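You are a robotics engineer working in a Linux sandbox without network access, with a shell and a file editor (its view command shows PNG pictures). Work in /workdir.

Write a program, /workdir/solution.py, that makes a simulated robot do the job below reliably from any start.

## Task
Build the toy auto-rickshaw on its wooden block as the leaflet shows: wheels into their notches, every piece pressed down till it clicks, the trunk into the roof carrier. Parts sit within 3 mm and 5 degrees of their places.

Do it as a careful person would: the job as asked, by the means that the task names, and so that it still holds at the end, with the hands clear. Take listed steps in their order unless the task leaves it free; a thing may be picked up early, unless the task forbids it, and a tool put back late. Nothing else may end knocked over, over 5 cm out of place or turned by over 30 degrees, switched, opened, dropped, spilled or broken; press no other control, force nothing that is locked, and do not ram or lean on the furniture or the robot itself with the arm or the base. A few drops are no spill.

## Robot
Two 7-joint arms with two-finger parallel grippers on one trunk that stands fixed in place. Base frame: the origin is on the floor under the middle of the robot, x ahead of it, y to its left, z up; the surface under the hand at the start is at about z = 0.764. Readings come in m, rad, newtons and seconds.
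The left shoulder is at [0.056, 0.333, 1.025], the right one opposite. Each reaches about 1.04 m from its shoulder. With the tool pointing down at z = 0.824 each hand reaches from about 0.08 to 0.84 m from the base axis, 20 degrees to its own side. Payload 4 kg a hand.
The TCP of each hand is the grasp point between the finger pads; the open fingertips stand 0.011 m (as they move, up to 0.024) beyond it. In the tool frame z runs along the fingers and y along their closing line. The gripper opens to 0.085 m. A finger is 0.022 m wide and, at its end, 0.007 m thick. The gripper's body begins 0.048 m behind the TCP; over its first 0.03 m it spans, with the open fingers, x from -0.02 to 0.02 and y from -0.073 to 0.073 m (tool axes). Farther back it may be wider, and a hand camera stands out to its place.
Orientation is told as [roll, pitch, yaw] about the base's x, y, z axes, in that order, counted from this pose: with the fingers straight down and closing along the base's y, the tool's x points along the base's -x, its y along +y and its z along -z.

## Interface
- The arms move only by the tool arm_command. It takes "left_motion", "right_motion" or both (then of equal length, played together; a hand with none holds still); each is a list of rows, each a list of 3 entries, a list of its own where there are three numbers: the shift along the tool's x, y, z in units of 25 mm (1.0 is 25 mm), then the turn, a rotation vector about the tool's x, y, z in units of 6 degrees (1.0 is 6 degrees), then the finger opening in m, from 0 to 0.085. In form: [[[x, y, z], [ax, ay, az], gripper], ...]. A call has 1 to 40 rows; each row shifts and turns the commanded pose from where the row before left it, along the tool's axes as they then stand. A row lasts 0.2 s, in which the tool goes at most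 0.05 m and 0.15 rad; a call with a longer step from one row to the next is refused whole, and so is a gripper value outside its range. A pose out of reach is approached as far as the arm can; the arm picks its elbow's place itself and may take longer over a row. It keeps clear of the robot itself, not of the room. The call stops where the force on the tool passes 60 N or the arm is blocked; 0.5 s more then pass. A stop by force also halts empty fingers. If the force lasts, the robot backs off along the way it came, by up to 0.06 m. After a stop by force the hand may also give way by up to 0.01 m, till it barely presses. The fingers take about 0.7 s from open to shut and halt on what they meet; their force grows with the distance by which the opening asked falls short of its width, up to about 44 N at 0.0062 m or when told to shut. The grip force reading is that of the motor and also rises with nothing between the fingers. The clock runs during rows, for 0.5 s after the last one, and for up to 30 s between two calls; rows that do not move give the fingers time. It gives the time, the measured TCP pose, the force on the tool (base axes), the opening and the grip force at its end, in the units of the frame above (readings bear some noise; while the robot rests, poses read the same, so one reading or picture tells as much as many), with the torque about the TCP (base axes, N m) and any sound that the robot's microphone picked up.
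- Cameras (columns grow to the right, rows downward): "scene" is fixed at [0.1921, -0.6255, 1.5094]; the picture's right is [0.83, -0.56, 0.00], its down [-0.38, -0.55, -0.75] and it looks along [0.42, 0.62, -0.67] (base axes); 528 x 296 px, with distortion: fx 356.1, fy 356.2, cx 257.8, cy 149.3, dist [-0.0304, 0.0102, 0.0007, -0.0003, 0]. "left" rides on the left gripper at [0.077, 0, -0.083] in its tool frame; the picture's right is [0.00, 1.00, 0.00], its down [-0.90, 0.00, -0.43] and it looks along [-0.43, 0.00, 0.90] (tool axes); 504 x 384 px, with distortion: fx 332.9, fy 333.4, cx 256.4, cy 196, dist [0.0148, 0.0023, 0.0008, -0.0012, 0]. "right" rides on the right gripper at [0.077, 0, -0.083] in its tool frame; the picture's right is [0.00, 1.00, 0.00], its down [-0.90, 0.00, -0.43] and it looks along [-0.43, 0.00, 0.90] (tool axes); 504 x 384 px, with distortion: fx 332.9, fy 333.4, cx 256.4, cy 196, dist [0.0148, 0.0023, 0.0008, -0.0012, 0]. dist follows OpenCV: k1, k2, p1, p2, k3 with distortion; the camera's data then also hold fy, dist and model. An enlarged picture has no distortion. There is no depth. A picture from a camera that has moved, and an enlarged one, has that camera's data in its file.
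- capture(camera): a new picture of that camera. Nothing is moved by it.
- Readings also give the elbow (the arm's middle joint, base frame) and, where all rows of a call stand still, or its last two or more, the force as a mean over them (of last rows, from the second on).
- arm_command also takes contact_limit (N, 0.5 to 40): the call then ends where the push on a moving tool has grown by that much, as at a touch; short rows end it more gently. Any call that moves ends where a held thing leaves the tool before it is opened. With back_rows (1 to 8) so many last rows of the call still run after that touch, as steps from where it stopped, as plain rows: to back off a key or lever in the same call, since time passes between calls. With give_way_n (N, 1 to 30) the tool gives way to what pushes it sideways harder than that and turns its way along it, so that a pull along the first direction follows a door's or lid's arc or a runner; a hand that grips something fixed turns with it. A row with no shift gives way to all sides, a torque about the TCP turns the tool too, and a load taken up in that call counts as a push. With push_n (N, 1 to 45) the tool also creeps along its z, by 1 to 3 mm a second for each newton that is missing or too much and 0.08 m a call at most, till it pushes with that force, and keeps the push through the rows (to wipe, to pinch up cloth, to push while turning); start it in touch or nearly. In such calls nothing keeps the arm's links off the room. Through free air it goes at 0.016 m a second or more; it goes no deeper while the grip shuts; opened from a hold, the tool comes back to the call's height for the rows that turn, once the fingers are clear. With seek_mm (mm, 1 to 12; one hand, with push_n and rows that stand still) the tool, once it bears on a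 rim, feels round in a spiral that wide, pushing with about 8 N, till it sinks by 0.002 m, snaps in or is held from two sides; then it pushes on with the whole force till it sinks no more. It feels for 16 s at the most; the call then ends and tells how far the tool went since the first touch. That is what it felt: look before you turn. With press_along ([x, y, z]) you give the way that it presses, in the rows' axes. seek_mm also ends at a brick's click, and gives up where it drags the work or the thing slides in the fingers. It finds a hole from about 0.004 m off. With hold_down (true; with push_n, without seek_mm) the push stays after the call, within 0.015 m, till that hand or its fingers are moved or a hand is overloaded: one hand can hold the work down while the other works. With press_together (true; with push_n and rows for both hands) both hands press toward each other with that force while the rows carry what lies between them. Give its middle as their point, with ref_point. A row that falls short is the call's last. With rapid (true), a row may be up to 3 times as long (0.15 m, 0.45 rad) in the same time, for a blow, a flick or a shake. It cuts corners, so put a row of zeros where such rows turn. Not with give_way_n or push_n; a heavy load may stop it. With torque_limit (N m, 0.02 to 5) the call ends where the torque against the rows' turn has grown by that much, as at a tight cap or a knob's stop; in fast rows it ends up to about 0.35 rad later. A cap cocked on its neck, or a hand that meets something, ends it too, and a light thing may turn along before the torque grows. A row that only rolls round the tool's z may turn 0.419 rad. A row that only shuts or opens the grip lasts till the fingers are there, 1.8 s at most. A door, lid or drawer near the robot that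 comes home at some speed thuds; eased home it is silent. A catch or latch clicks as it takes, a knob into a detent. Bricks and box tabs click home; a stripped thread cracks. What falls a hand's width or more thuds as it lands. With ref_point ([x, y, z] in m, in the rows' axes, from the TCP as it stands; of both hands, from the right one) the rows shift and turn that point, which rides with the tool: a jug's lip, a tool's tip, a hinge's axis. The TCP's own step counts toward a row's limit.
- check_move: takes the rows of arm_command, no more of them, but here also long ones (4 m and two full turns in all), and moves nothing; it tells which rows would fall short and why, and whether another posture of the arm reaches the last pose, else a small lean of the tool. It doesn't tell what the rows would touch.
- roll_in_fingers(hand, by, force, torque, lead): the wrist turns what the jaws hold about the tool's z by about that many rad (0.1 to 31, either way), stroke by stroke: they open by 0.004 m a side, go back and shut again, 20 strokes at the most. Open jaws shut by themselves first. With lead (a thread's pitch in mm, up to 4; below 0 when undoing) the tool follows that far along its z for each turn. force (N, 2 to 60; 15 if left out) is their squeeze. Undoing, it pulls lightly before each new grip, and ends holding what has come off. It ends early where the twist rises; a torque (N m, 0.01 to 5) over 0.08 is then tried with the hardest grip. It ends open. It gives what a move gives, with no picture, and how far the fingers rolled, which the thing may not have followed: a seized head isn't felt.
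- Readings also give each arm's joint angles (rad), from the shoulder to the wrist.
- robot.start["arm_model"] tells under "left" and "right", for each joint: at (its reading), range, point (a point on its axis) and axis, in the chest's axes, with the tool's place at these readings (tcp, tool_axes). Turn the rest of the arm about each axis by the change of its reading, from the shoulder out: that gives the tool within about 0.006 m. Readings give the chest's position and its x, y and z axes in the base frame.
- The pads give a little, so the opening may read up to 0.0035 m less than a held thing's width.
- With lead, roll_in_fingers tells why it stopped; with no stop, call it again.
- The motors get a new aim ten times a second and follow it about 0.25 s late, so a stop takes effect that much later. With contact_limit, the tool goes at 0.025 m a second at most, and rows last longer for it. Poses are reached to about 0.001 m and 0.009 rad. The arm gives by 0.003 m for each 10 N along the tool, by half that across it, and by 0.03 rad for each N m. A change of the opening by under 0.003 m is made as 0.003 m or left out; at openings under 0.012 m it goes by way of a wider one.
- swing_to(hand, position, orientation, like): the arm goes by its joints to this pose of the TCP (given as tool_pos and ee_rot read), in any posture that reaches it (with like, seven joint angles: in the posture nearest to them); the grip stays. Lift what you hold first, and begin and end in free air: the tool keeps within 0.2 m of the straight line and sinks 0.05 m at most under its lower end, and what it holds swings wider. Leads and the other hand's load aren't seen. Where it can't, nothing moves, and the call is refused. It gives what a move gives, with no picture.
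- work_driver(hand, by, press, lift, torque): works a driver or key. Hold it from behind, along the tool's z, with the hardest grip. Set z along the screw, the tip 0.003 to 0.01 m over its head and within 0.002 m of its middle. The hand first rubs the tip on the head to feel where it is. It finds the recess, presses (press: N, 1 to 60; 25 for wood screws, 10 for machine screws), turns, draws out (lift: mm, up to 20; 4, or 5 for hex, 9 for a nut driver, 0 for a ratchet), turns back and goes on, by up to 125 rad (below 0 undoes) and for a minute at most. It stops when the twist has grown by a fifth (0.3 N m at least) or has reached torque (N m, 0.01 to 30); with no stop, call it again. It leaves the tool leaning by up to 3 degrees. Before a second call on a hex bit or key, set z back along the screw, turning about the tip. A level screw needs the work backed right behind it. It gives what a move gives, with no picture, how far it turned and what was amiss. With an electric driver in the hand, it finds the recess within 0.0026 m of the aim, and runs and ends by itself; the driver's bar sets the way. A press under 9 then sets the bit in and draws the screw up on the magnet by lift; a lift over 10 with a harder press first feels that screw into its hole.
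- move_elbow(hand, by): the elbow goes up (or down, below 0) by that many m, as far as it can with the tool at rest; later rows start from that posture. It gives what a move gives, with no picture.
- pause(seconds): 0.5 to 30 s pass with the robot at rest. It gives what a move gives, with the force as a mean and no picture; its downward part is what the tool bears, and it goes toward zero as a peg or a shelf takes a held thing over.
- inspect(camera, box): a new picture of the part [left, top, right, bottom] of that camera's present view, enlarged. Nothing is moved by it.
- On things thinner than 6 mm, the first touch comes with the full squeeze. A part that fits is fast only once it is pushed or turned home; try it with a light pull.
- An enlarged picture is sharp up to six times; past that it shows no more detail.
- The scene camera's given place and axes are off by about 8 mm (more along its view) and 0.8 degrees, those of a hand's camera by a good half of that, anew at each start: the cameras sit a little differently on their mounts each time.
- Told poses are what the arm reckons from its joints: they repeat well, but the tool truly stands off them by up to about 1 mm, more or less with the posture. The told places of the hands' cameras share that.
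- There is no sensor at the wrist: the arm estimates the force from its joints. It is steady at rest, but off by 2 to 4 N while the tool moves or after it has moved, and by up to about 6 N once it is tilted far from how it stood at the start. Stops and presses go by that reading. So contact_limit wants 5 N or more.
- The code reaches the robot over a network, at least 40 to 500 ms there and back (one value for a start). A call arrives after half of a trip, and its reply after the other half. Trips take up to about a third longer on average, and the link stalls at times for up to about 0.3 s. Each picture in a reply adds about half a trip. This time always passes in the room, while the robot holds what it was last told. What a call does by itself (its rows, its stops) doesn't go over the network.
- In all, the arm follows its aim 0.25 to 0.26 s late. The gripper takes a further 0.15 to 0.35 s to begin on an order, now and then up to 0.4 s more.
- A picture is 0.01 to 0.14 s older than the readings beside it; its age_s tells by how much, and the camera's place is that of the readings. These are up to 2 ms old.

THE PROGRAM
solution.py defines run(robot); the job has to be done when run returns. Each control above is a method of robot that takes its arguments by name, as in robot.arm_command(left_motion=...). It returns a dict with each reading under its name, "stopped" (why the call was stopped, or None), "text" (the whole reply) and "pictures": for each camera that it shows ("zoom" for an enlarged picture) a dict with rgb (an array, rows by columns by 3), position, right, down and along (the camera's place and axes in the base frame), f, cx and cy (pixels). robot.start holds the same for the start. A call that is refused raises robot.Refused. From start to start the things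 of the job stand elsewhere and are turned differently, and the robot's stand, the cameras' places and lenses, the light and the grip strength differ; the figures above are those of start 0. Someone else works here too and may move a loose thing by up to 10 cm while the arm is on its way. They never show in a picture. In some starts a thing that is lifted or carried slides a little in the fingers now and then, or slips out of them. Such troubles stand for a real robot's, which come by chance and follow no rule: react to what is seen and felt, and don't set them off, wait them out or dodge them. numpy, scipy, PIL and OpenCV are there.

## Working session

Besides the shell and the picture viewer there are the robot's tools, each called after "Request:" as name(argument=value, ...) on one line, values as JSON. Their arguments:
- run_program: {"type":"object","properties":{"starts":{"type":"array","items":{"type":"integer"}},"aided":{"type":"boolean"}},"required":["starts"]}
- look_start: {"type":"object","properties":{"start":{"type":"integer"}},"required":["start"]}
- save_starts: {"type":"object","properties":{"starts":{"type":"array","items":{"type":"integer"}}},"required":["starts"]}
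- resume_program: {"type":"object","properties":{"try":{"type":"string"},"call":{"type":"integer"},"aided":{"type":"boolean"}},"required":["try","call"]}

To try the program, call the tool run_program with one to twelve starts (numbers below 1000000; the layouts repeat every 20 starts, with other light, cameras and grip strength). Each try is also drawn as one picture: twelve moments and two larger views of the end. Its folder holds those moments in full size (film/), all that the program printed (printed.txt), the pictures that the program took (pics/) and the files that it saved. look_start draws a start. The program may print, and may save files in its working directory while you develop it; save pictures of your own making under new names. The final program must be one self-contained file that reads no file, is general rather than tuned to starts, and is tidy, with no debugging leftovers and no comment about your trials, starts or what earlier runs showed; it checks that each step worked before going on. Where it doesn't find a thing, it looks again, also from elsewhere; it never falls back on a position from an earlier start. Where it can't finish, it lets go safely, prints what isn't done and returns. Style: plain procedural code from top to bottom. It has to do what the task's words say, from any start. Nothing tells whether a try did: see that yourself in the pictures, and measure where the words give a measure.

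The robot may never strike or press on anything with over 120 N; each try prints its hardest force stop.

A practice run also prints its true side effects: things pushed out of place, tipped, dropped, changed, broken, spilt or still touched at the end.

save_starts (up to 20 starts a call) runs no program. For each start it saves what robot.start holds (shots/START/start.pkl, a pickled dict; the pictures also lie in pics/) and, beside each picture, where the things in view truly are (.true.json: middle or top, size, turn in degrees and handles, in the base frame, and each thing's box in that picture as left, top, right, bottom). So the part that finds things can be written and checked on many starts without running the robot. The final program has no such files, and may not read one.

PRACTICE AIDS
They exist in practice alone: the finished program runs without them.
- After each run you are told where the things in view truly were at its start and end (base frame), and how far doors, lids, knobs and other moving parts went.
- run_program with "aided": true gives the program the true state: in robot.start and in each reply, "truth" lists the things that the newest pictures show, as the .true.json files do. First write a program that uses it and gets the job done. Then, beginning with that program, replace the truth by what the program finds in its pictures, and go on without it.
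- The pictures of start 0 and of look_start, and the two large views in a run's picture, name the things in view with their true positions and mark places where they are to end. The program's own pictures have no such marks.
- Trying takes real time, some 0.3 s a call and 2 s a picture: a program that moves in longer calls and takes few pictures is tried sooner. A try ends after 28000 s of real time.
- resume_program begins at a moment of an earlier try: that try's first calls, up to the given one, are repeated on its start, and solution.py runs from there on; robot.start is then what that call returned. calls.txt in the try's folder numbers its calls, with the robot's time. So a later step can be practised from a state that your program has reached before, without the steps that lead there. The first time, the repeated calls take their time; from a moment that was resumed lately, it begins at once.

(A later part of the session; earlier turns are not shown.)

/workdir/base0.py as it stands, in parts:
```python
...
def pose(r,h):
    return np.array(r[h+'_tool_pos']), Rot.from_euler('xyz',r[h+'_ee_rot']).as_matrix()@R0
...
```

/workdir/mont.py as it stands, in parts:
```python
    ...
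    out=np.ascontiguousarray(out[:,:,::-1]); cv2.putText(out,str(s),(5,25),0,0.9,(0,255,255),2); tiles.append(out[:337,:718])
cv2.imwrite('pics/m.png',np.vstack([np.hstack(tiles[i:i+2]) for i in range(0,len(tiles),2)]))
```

```bash
cd /workdir; cat > calib0.py <<'E'
import pickle,cv2,numpy as np,itertools,time,sys
from scipy.optimize import least_squares
from base0 import *
np.set_printoptions(precision=3,suppress=True,linewidth=150)
def Kof(p): return np.array([[p['f'],0,p['cx']],[0,p.get('fy',p['f']),p['cy']],[0,0,1]])
def Rof(p): return np.array([p['right'],p['down'],p['along']]).T
def feats(p):
    # SIFT in the picture rectified to the table plane
    res=0.001; c=np.array(p['position']);R=Rof(p)
    m=c+R[:,2]*(0.775-c[2])/R[2,2]; m=(m+np.r_[c[:2],0.775])/2*0+m
    xs=m[0]+np.arange(-300,300)*res; ys=m[1]+np.arange(-300,300)*res
    X,Y=np.meshgrid(xs,ys,indexing='ij'); P=np.stack([X,Y,np.full_like(X,0.775)],-1)
    q=(P-c)@R; n=q[...,:2]/np.maximum(q[...,2:],0.02)
    uv=cv2.projectPoints(np.c_[n.reshape(-1,2),np.ones(n.size//2)][::1],np.zeros(3),np.zeros(3),Kof(p),np.array(p['dist']))[0].reshape(600,600,2).astype('f4')
    g=cv2.cvtColor(p['rgb'],cv2.COLOR_RGB2GRAY); im=cv2.remap(g,uv[...,0],uv[...,1],cv2.INTER_CUBIC)
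    u,v=uv[...,0],uv[...,1]; ok=(u>4)&(u<500)&(v>4)&(v<380)&~((v>225)&(np.abs(u-256)>95))&(q[...,2]>0.05)&(q[...,2]<0.5)
    sift=cv2.SIFT_create(contrastThreshold=0.01,enable_precise_upscale=True)
    kp,de=sift.detectAndCompute(im,ok.astype('u1'))
    xy=np.array([k.pt for k in kp]); W=np.c_[xs[0]+xy[:,1]*res,ys[0]+xy[:,0]*res,np.full(len(xy),0.775)]
    q=(W-c)@R
    return W,q/np.linalg.norm(q,axis=1)[:,None],de
def calibrate(C):
    F=[feats(p) for p in C]; M=[]
    for i,j in itertools.combinations(range(len(C)),2):
        ms=cv2.BFMatcher().knnMatch(F[i][2],F[j][2],k=2)
        for a,b in ms:
            if a.distance<0.75*b.distance and np.linalg.norm(F[i][0][a.queryIdx]-F[j][0][a.trainIdx])<0.04: M.append((i,j,a.queryIdx,a.trainIdx))
    I,J=np.array(M)[:,0],np.array(M)[:,1]
    A=np.array([F[i][1][a] for i,j,a,b in M]);Bv=np.array([F[j][1][b] for i,j,a,b in M])
    Rs=np.array([Rof(p) for p in C]);Ps=np.array([p['position'] for p in C])
    def res(x,full=False):
        R=Rs@Rot.from_rotvec(x[3:6]).as_matrix(); P=Ps+Rs@x[:3]; s=np.array([1,1,1+(x[6] if len(x)>6 else 0)])
        a=np.einsum('nij,nj->ni',R[I],A*s);b=np.einsum('nij,nj->ni',R[J],Bv*s); n=np.cross(a,b); n/=np.linalg.norm(n,axis=1)[:,None]
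        return ((P[J]-P[I])*n).sum(1)*1000
    x=np.zeros(6)
    for sc in [3,1,0.4]: x=least_squares(res,x,loss='cauchy',f_scale=sc,x_scale=[1e-3]*3+[3e-3]*3).x
    r=res(x); x7=least_squares(res,np.r_[x,0],loss='cauchy',f_scale=0.4,x_scale=[1e-3]*3+[3e-3]*4).x
    print(len(M),'t',x[:3]*1000,'r',np.degrees(x[3:]),'med',np.median(abs(r)),'| withf',x7[:3]*1000,np.degrees(x7[3:6]),x7[6],np.median(abs(res(x7))))
    return x
if __name__=='__main__':
    P=pickle.load(open('runs/007_start13/pics.pkl','rb')); out={}
    for h in ['left','right']:
        C=[p for k,p in P.items() if k.startswith('cap') and p['cam']==h]
        out[h]=calibrate(C); calibrate(C[:7]); calibrate(C[7:]); calibrate(C[::2]); calibrate(C[1::2])
        for p in C[:4]:
            t,R=pose(p['reading'],h) if h+'_tool_pos' in p['reading'] else (None,None)
        print(list(C[0]['reading'].keys()))
    pickle.dump(out,open('cal13.pkl','wb'))
E
time python3 calib0.py
```

```text
5444 t [-5.537 -0.218 -5.781] r [-0.228  0.02  -0.789] med 0.5065570643564775 | withf [-5.556 -0.288 -6.431] [-0.238  0.023 -0.789] 0.001954126179144411 0.5065709510330888
1238 t [ -0.622 -45.967 336.927] r [-17.125  17.132 -41.084] med 0.14520936769646325 | withf [ -0.492 -45.881 337.54 ] [ -22.052   11.329 -117.717] 3.7893584571093237 0.1040484567150735
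1773 t [-5.709 -0.167 -5.532] r [-0.225  0.048 -0.792] med 0.4654356968772979 | withf [-5.72  -0.229 -6.181] [-0.234  0.05  -0.791] 0.001881796293699773 0.4674406188685591
1659 t [-5.416 -0.331 -5.644] r [-0.251 -0.002 -0.789] med 0.5202338115860226 | withf [-5.436 -0.39  -6.205] [-0.26   0.001 -0.786] 0.0015805173854051499 0.5177527162335861
784 t [-5.393 -0.106 -5.798] r [-0.207  0.003 -0.753] med 0.5994374851351945 | withf [-5.38  -0.062 -5.645] [-0.202  0.001 -0.753] -0.0005163541637627666 0.5992279864210743
['stopped', 'taken']
2633 t [-1.833  3.293  3.024] r [-0.125  0.178  0.184] med 0.8867881950908492 | withf [-1.83   3.285  2.763] [-0.126  0.178  0.183] 0.0007910266387385495 0.8889408899887818
605 t [-1.629  3.921  2.667] r [-0.024  0.121  0.232] med 0.8343843167060959 | withf [-1.512  3.98   3.236] [-0.017  0.105  0.232] -0.001794670268019258 0.8393464508241666
933 t [-2.205  3.571  3.419] r [-0.105  0.248  0.168] med 0.8932490102465558 | withf [-2.202  3.561  3.301] [-0.107  0.248  0.167] 0.0003650281778273441 0.8947632204541444
630 t [-2.135  3.452  2.545] r [-0.156  0.178  0.251] med 0.9581058660095234 | withf [-2.122  3.44   2.289] [-0.159  0.177  0.251] 0.000720465776983138 0.9548676792553279
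527 t [-1.465  5.12   2.638] r [0.077 0.175 0.095] med 1.0719041959605518 | withf [-1.319  4.496 -1.416] [-0.009  0.151  0.114] 0.012458036126579204 1.0157535471278165
['stopped', 'taken']
real	0m41.974s
user	1m0.980s
sys	0m4.369s
```

```bash
cd /workdir; cat > show.py <<'E'
import pickle,cv2,numpy as np,sys
def upright(p):
    im=p['rgb'][::-1,::-1,::-1]; return (255*(im/255.)**0.65).astype('u1')
def grid(ims,n=3):
    ims=[cv2.resize(i,(504,384)) if i.shape[:2]!=(384,504) else i for i in ims]
    while len(ims)%n: ims.append(np.zeros_like(ims[0]))
    return np.vstack([np.hstack(ims[i:i+n]) for i in range(0,len(ims),n)])
if __name__=='__main__':
    P=pickle.load(open(sys.argv[1]+'/pics.pkl','rb')); ims=[]
    for a in sys.argv[2:]:
        n,_,idx=a.partition(':'); ks=[k for k in P if k.startswith(n+'_')]
        if idx: ks=[ks[int(i)] for i in idx if int(i)<len(ks)]
        for k in ks:
            im=np.ascontiguousarray(upright(P[k])); cv2.putText(im,k,(4,14),0,0.45,(0,255,255),1); ims.append(im)
    cv2.imwrite('pics/m.png',grid(ims))
E
python3 show.py runs/007_start13 frame:013 frameF:023 frameR:023; cp pics/m.png pics/m1.png;  python3 show.py runs/007_start13 floor:012 floorF:025 floorR:025; cp pics/m.png pics/m2.png
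```

```text
(no output)
```

View /workdir/pics/m1.png

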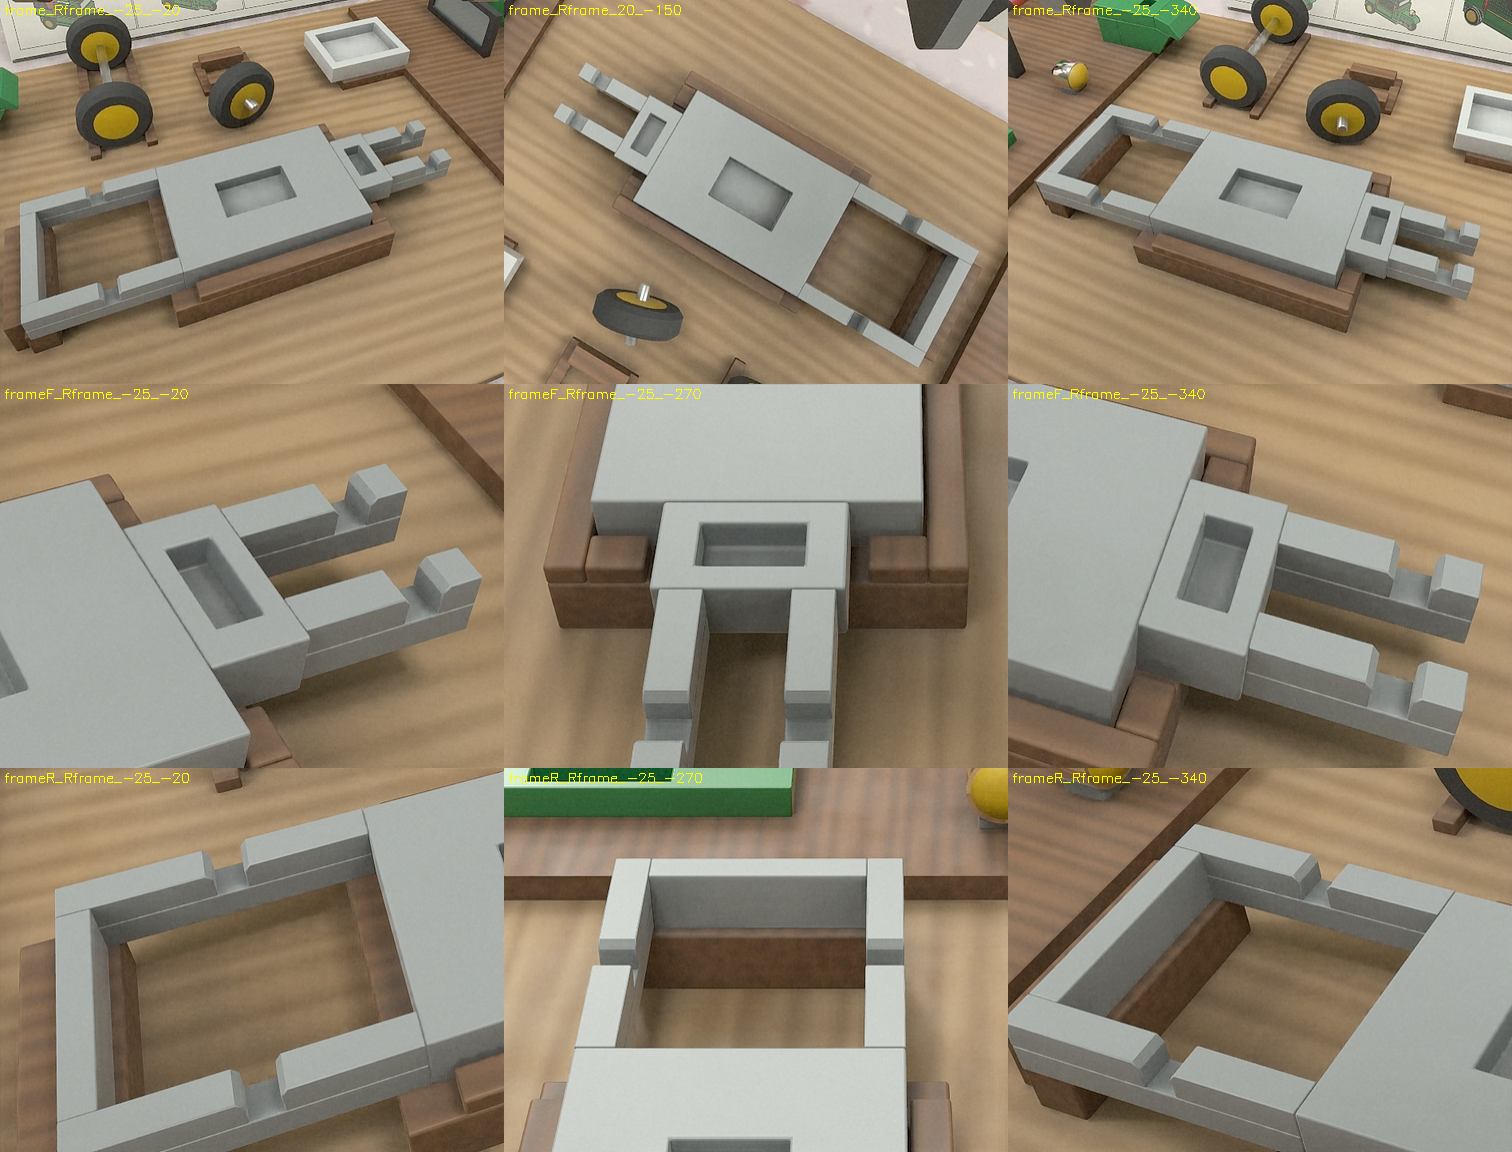

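View /workdir/pics/m2.png

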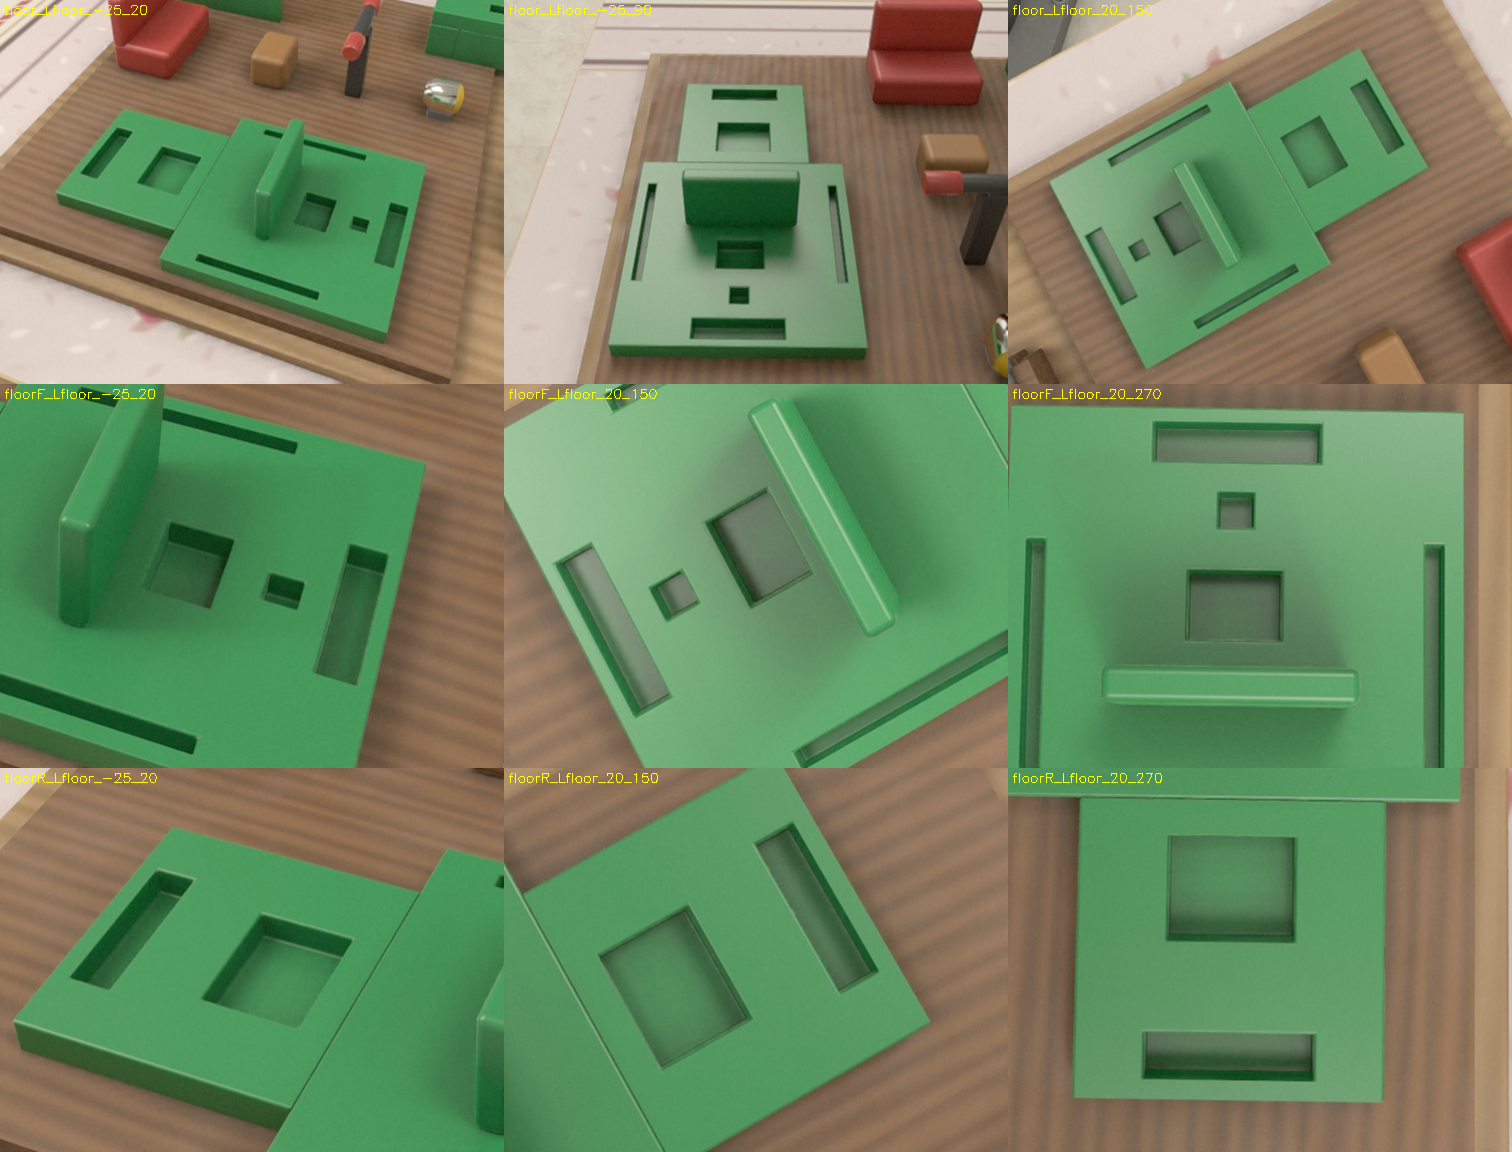

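```bash
cd /workdir; python3 show.py runs/007_start13 lamp:035 bar:035 dseat:03 pseat:0345 ; cp pics/m.png pics/m1.png;  python3 show.py runs/007_start13 mud:0123 axle:012 door:0145 wheel:0; cp pics/m.png pics/m2.png; python3 show.py runs/007_start13 shell:0123 cowl:12 screen:13 canopy:14 carrier:3 trunk:4; cp pics/m.png pics/m3.png
```

```text
(no output)
```

View /workdir/pics/m1.png

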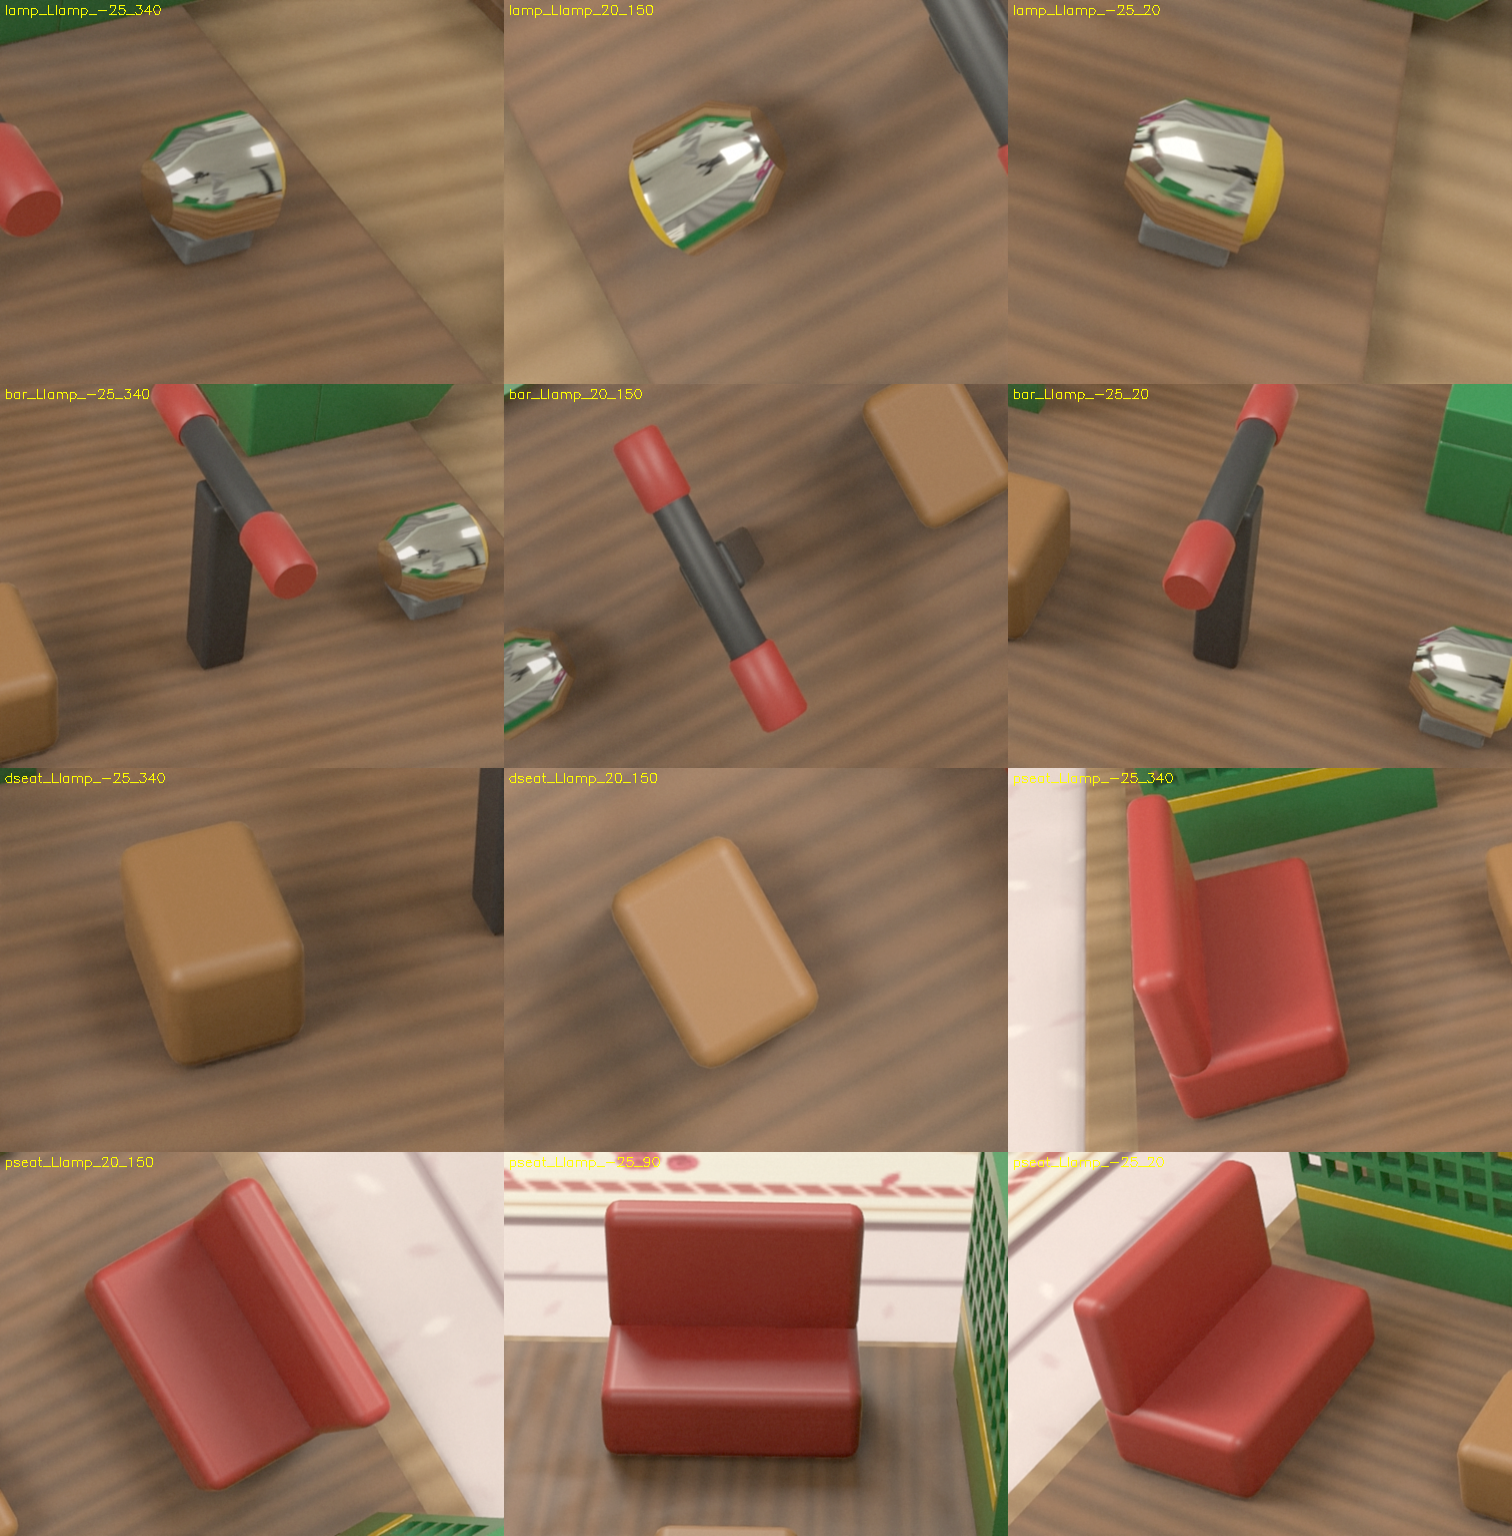

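View /workdir/pics/m2.png

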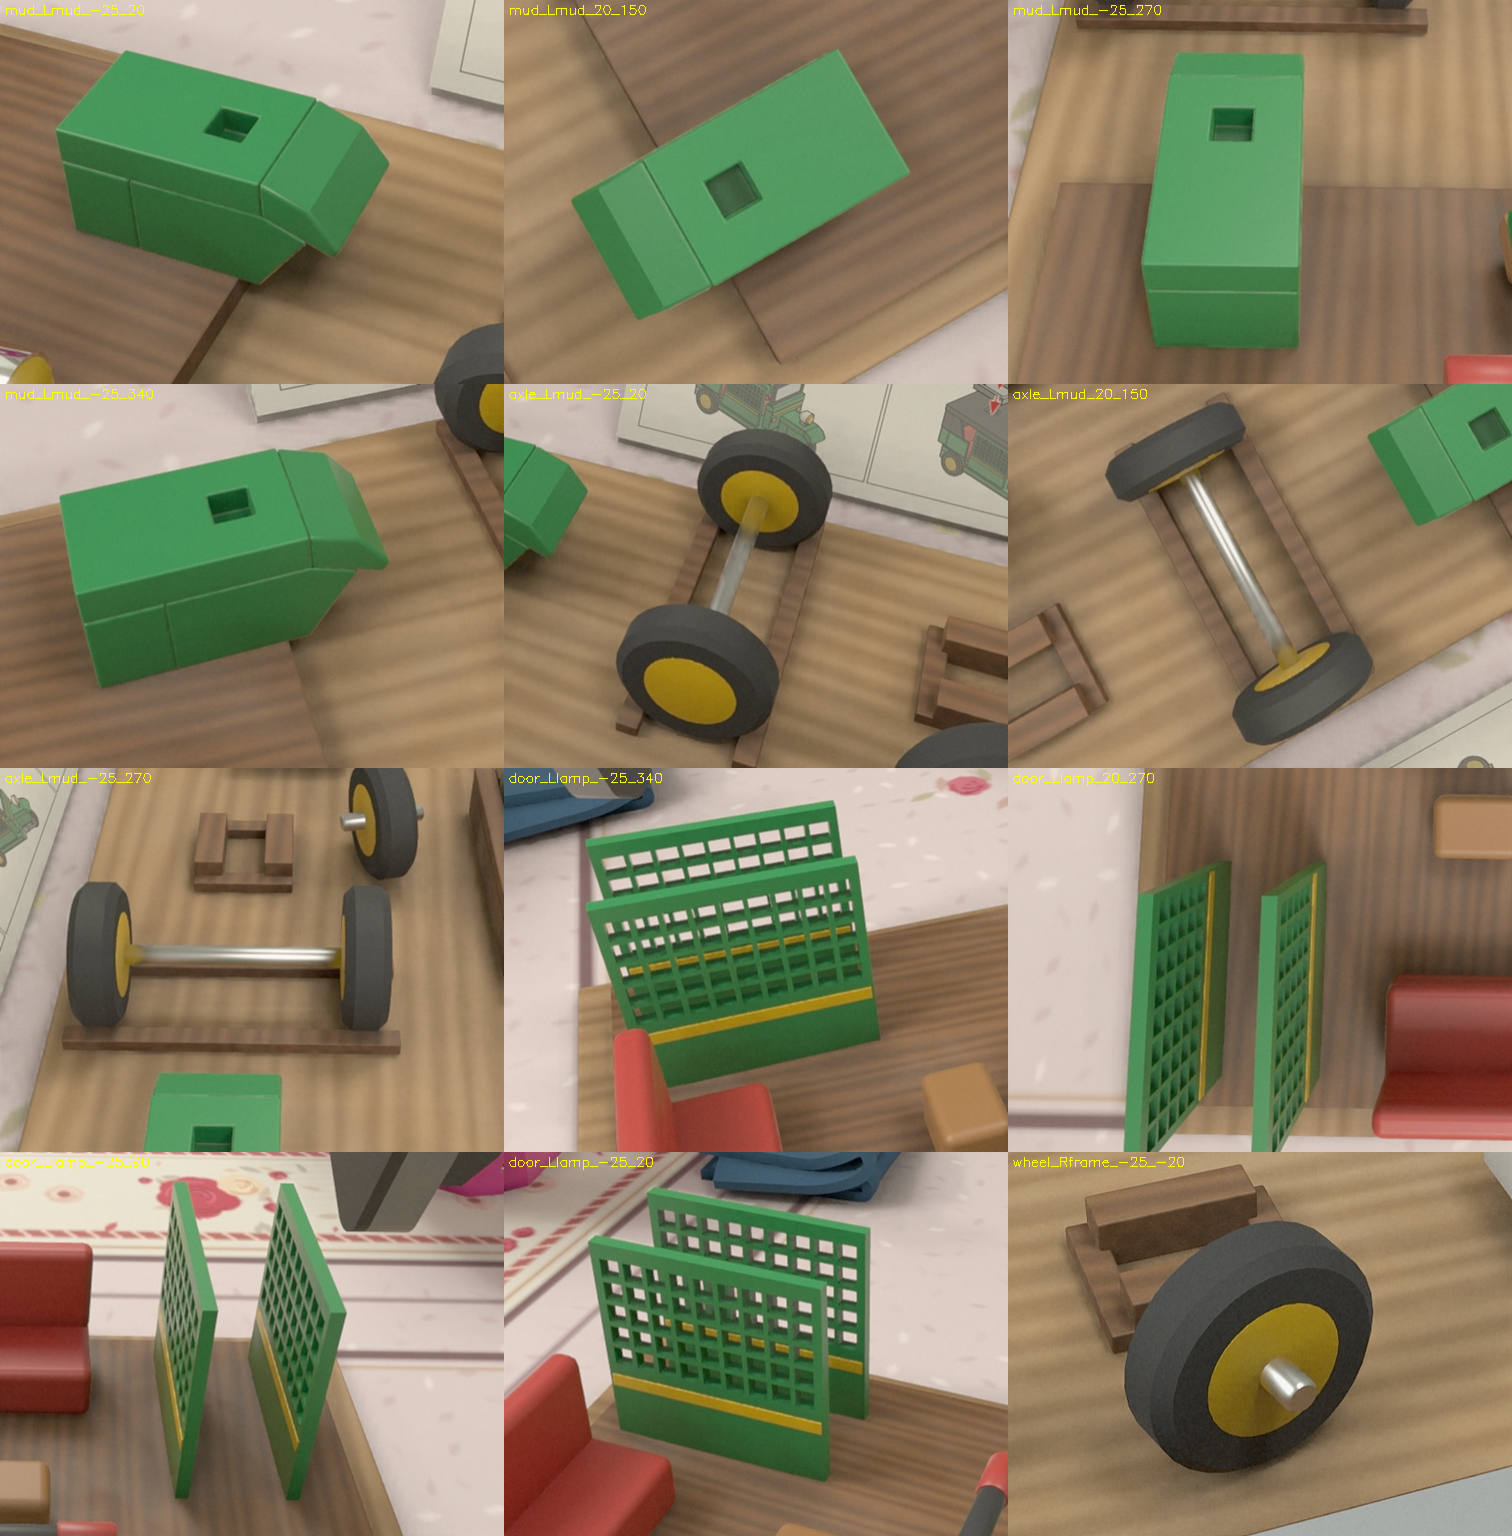

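View /workdir/pics/m3.png

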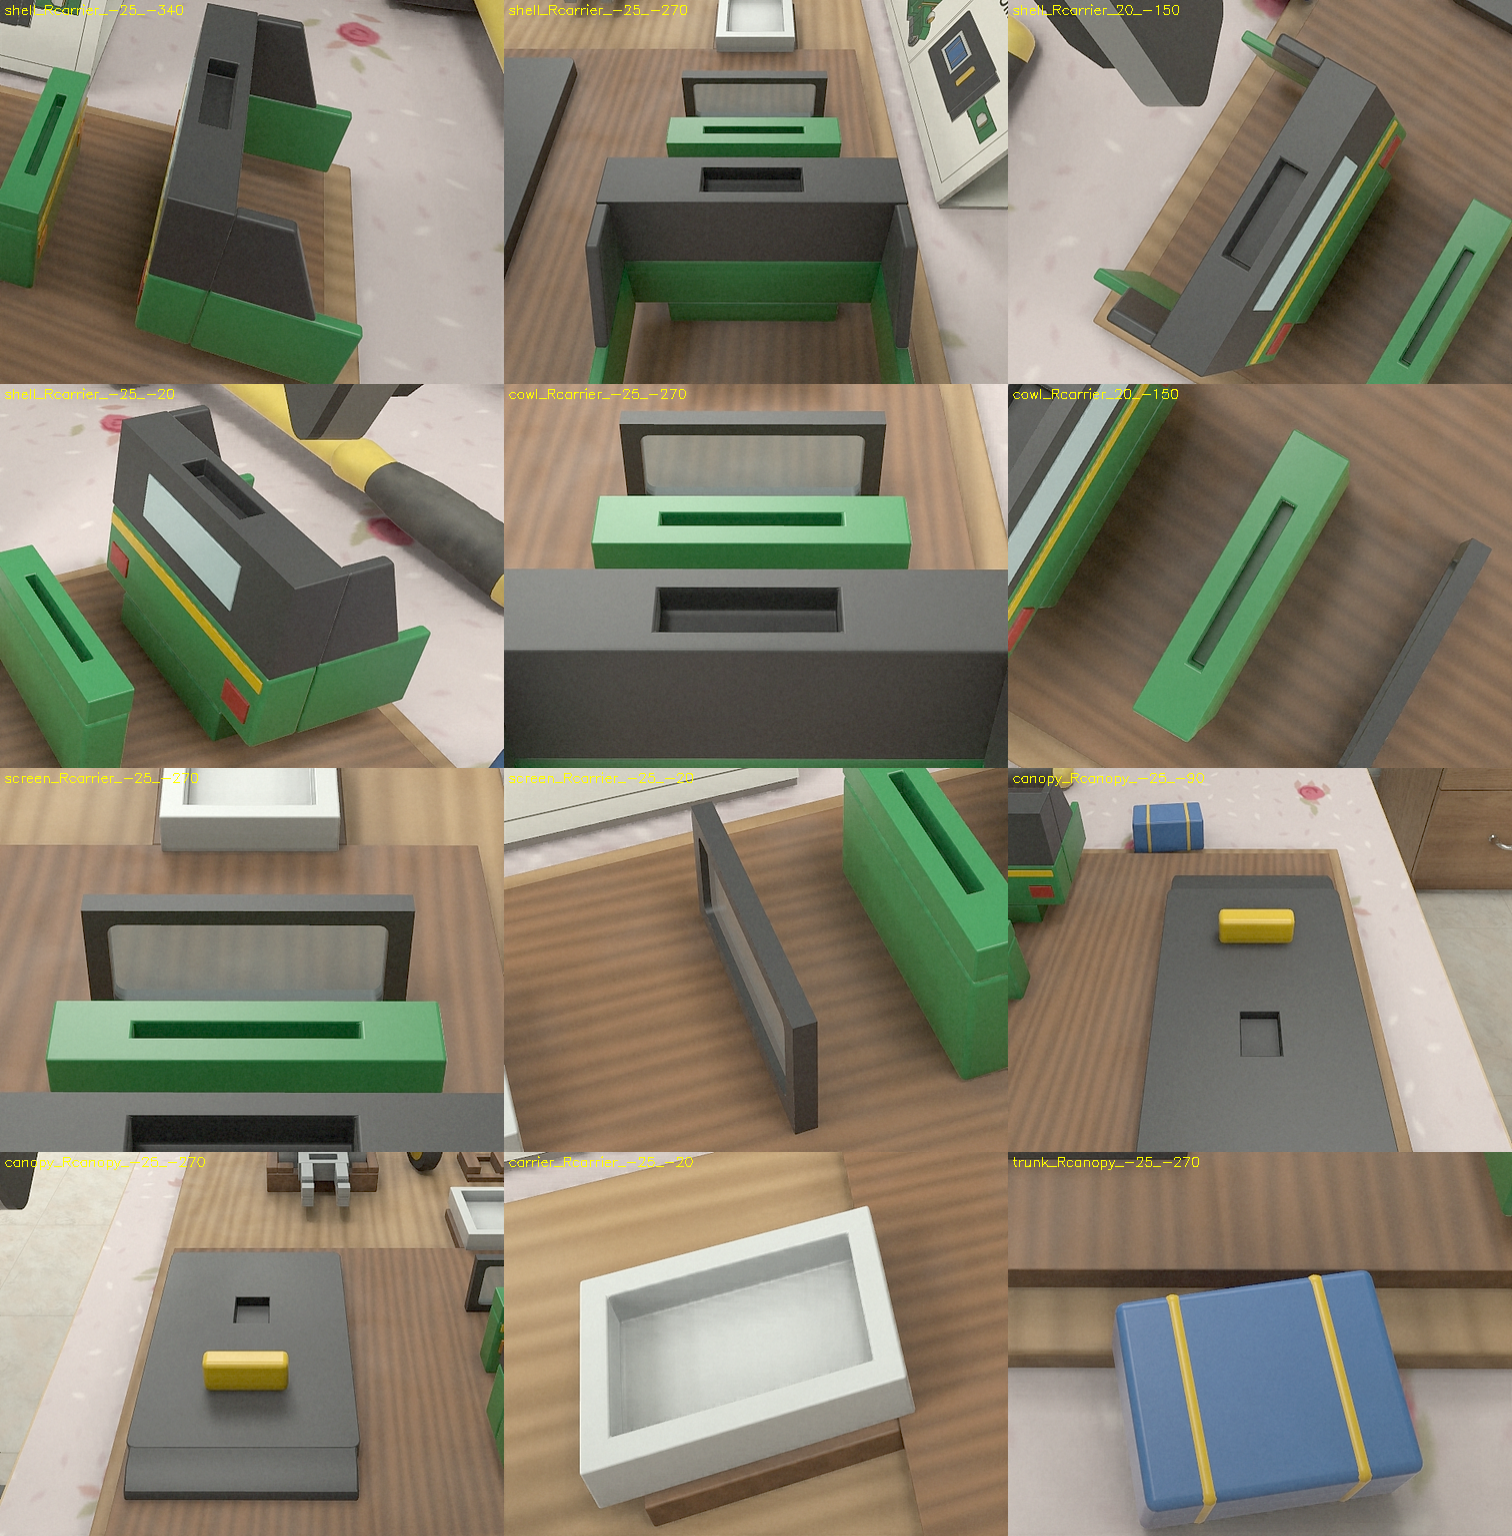

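```bash
cd /workdir
cat > rect.py <<'E'
import pickle,cv2,numpy as np
from base0 import *
from calib0 import Kof,Rof
def load(run,calf):
    P=pickle.load(open(run+'/pics.pkl','rb')); cal=pickle.load(open(calf,'rb'))
    for p in P.values():
        x=cal[p['cam']]; R=Rof(p); p['P']=p['position']+R@x[:3]; p['R']=R@Rot.from_rotvec(x[3:6]).as_matrix()
    return P
def rect(p,o,a,b,ra,rb,s=5,grid=10):
    # plane through o, picture right = a, picture up = b, ranges in mm
    A,B=np.meshgrid(np.arange(ra[0],ra[1],1/s),np.arange(rb[1],rb[0],-1/s))
    X=np.array(o)+(A[...,None]*np.array(a)+B[...,None]*np.array(b))/1000
    q=(X-p['P'])@p['R']; u=p['cx']+p['f']*q[...,0]/q[...,2]; v=p['cy']+p['f']*q[...,1]/q[...,2]
    im=cv2.remap(p['rgb'],u.astype('f4'),v.astype('f4'),cv2.INTER_CUBIC)[...,::-1]; im=(255*(im/255.)**0.6).astype('u1').copy(); o2=im.copy()
    for t in range(-(-ra[0]//grid)*grid,ra[1],grid): x=int((t-ra[0])*s); cv2.line(o2,(x,0),(x,9999),(255,0,0),1); 
    for t in range(-(-rb[0]//grid)*grid,rb[1],grid): y=int((rb[1]-t)*s); cv2.line(o2,(0,y),(9999,y),(255,0,0),1)
    im=cv2.addWeighted(im,.75,o2,.25,0)
    for t in range(-(-ra[0]//grid)*grid,ra[1],grid): cv2.putText(im,str(t),(int((t-ra[0])*s)-8,10),0,0.35,(0,0,255),1)
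    for t in range(-(-rb[0]//grid)*grid,rb[1],grid): cv2.putText(im,str(t),(0,int((rb[1]-t)*s)+4),0,0.35,(0,0,255),1)
    return im
def stack(rows):
    R=[]
    for r in rows:
        h=max(i.shape[0] for i in r); R.append(np.hstack([np.pad(i,((0,h-i.shape[0]),(0,4),(0,0))) for i in r]))
    w=max(i.shape[1] for i in R); return np.vstack([np.pad(i,((0,4),(0,w-i.shape[1]),(0,0))) for i in R])
X,Y,Z=(0,-1,0),(1,0,0),(0,0,1)
if __name__=='__main__':
    P=load('runs/007_start13','cal13.pkl')
    cv2.imwrite('pics/m.png',stack([[rect(P['frame_Rframe_20_-150'],(0.59,0.058,0.805),X,Y,(-130,130),(-48,48))],
      [rect(P['floor_Lfloor_20_270'],(0.54,0.33,0.790),X,Y,(-95,95),(-60,60)),rect(P['mud_Lmud_20_150'],(0.735,0.22,0.816),X,Y,(-45,45),(-25,25))],
      [rect(P['mud_Lmud_-25_20'],(0.717,0.22,0.773),X,Z,(-45,45),(-5,50)),rect(P['pseat_Llamp_-25_20'],(0.621,0.432,0.773),X,Z,(-30,30),(-5,70)),rect(P['shell_Rcarrier_-25_-340'],(0.66,-0.309,0.773),X,Z,(-40,40),(15,100))]]))
E
python3 rect.py
```

```text
(no output)
```

View /workdir/pics/m.png

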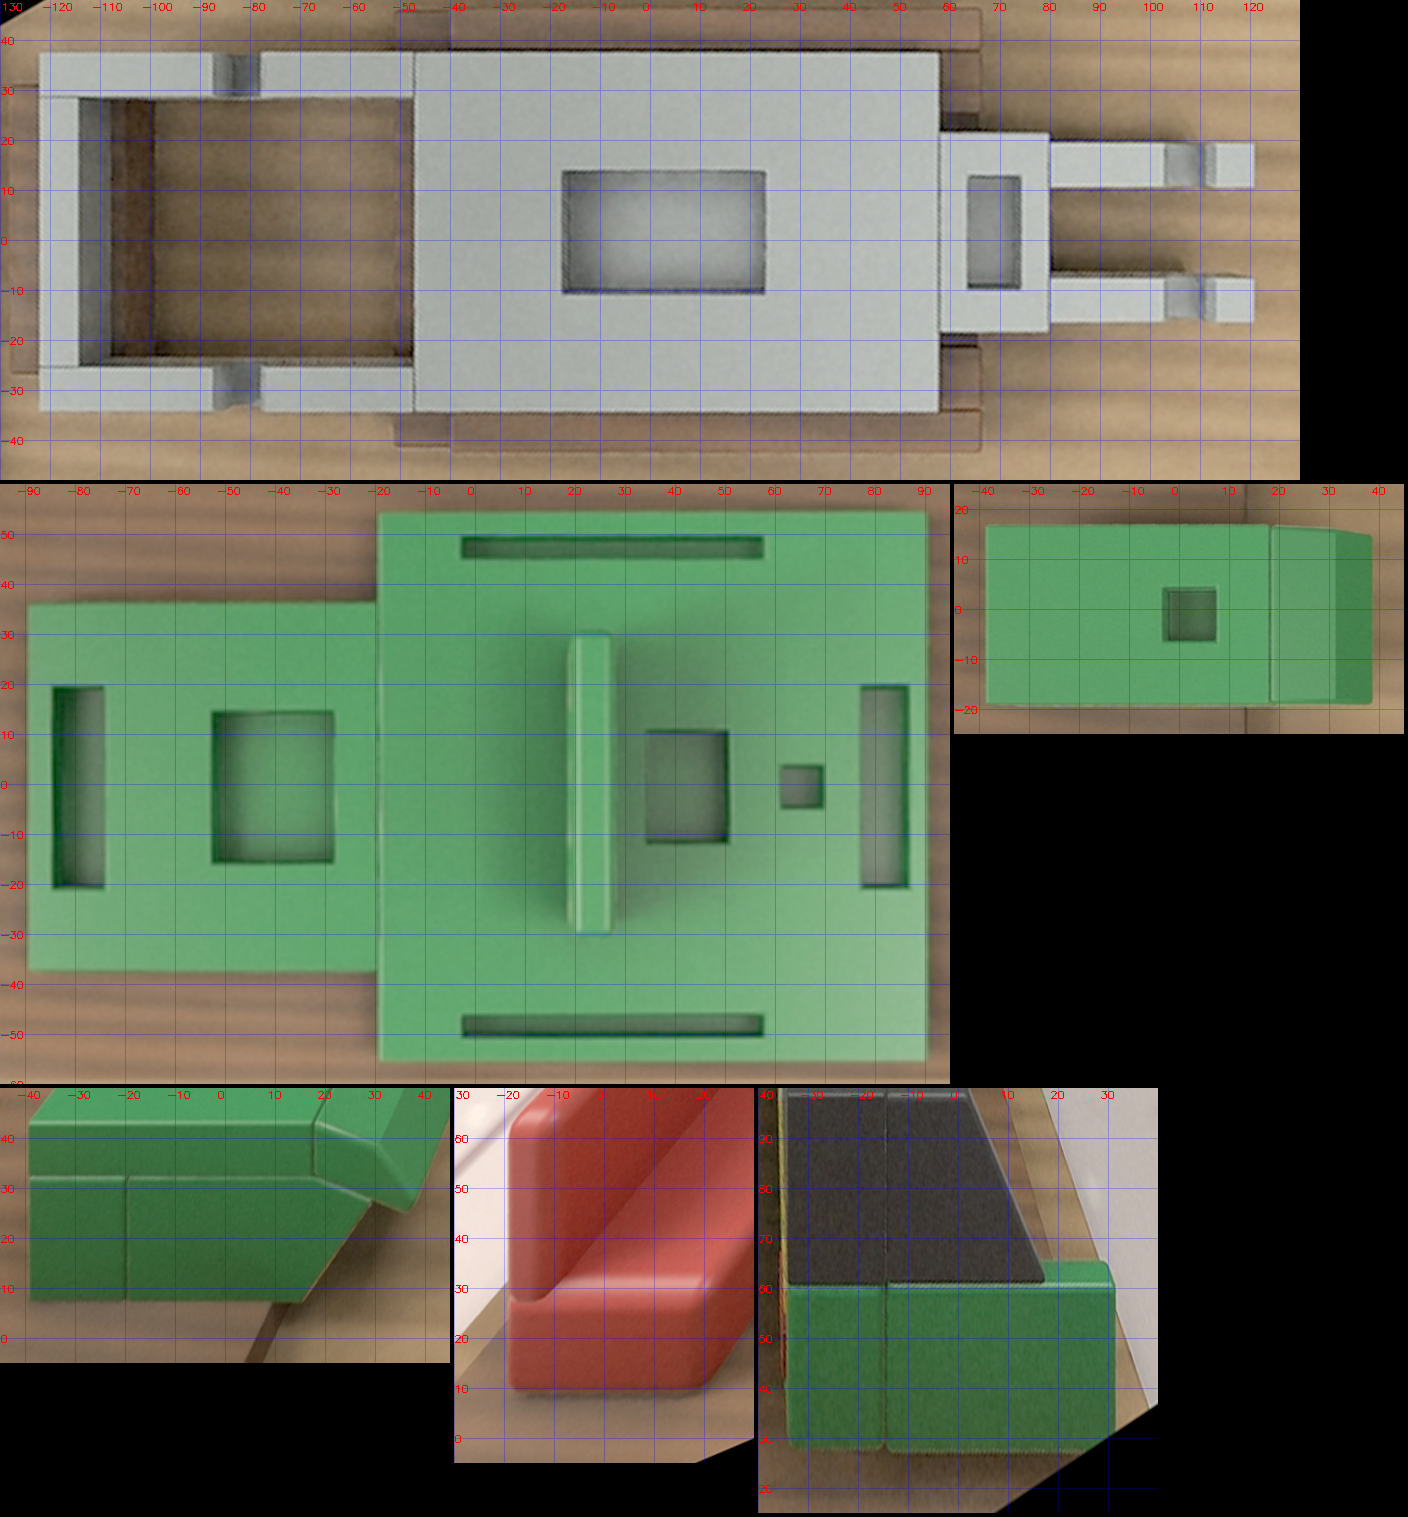

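```bash
cd /workdir
python3 - <<'E'
from rect import *
P=load('runs/007_start13','cal13.pkl')
cv2.imwrite('pics/m.png',stack([[rect(P['canopy_Rcanopy_20_-270'],(0.54,-0.223,0.792),X,Y,(-100,100),(-62,62),4),rect(P['shell_Rcarrier_20_-150'],(0.715,-0.309,0.869),X,Y,(-45,45),(-62,62),4),rect(P['cowl_Rcarrier_20_-150'],(0.715,-0.225,0.829),X,Y,(-20,20),(-50,50),4)],
  [rect(P['carrier_Rcarrier_20_-150'],(0.715,-0.075,0.794),X,Y,(-40,40),(-35,35),4),rect(P['door_Llamp_-25_20'],(0.717,0.41,0.773),X,Z,(-50,50),(0,95),4),rect(P['shell_Rcarrier_-25_-20'],(0.715,-0.2765,0.773),Y,Z,(-60,60),(0,100),4)],
  [rect(P['frame_Rframe_20_-150'],(0.59,0.058,0.789),X,Y,(-140,100),(-52,52),3),rect(P['screen_Rcarrier_-25_-340'],(0.715,-0.178,0.773),Y,Z,(-50,50),(0,55),4),rect(P['wheel_Rframe_20_-150'],(0.679,0.034,0.797),(np.cos(np.radians(-75)),np.sin(np.radians(-75)),0),(-np.sin(np.radians(-75)),np.cos(np.radians(-75)),0),(-30,30),(-30,30),5)]]))
E
```

```text
(no output)
```

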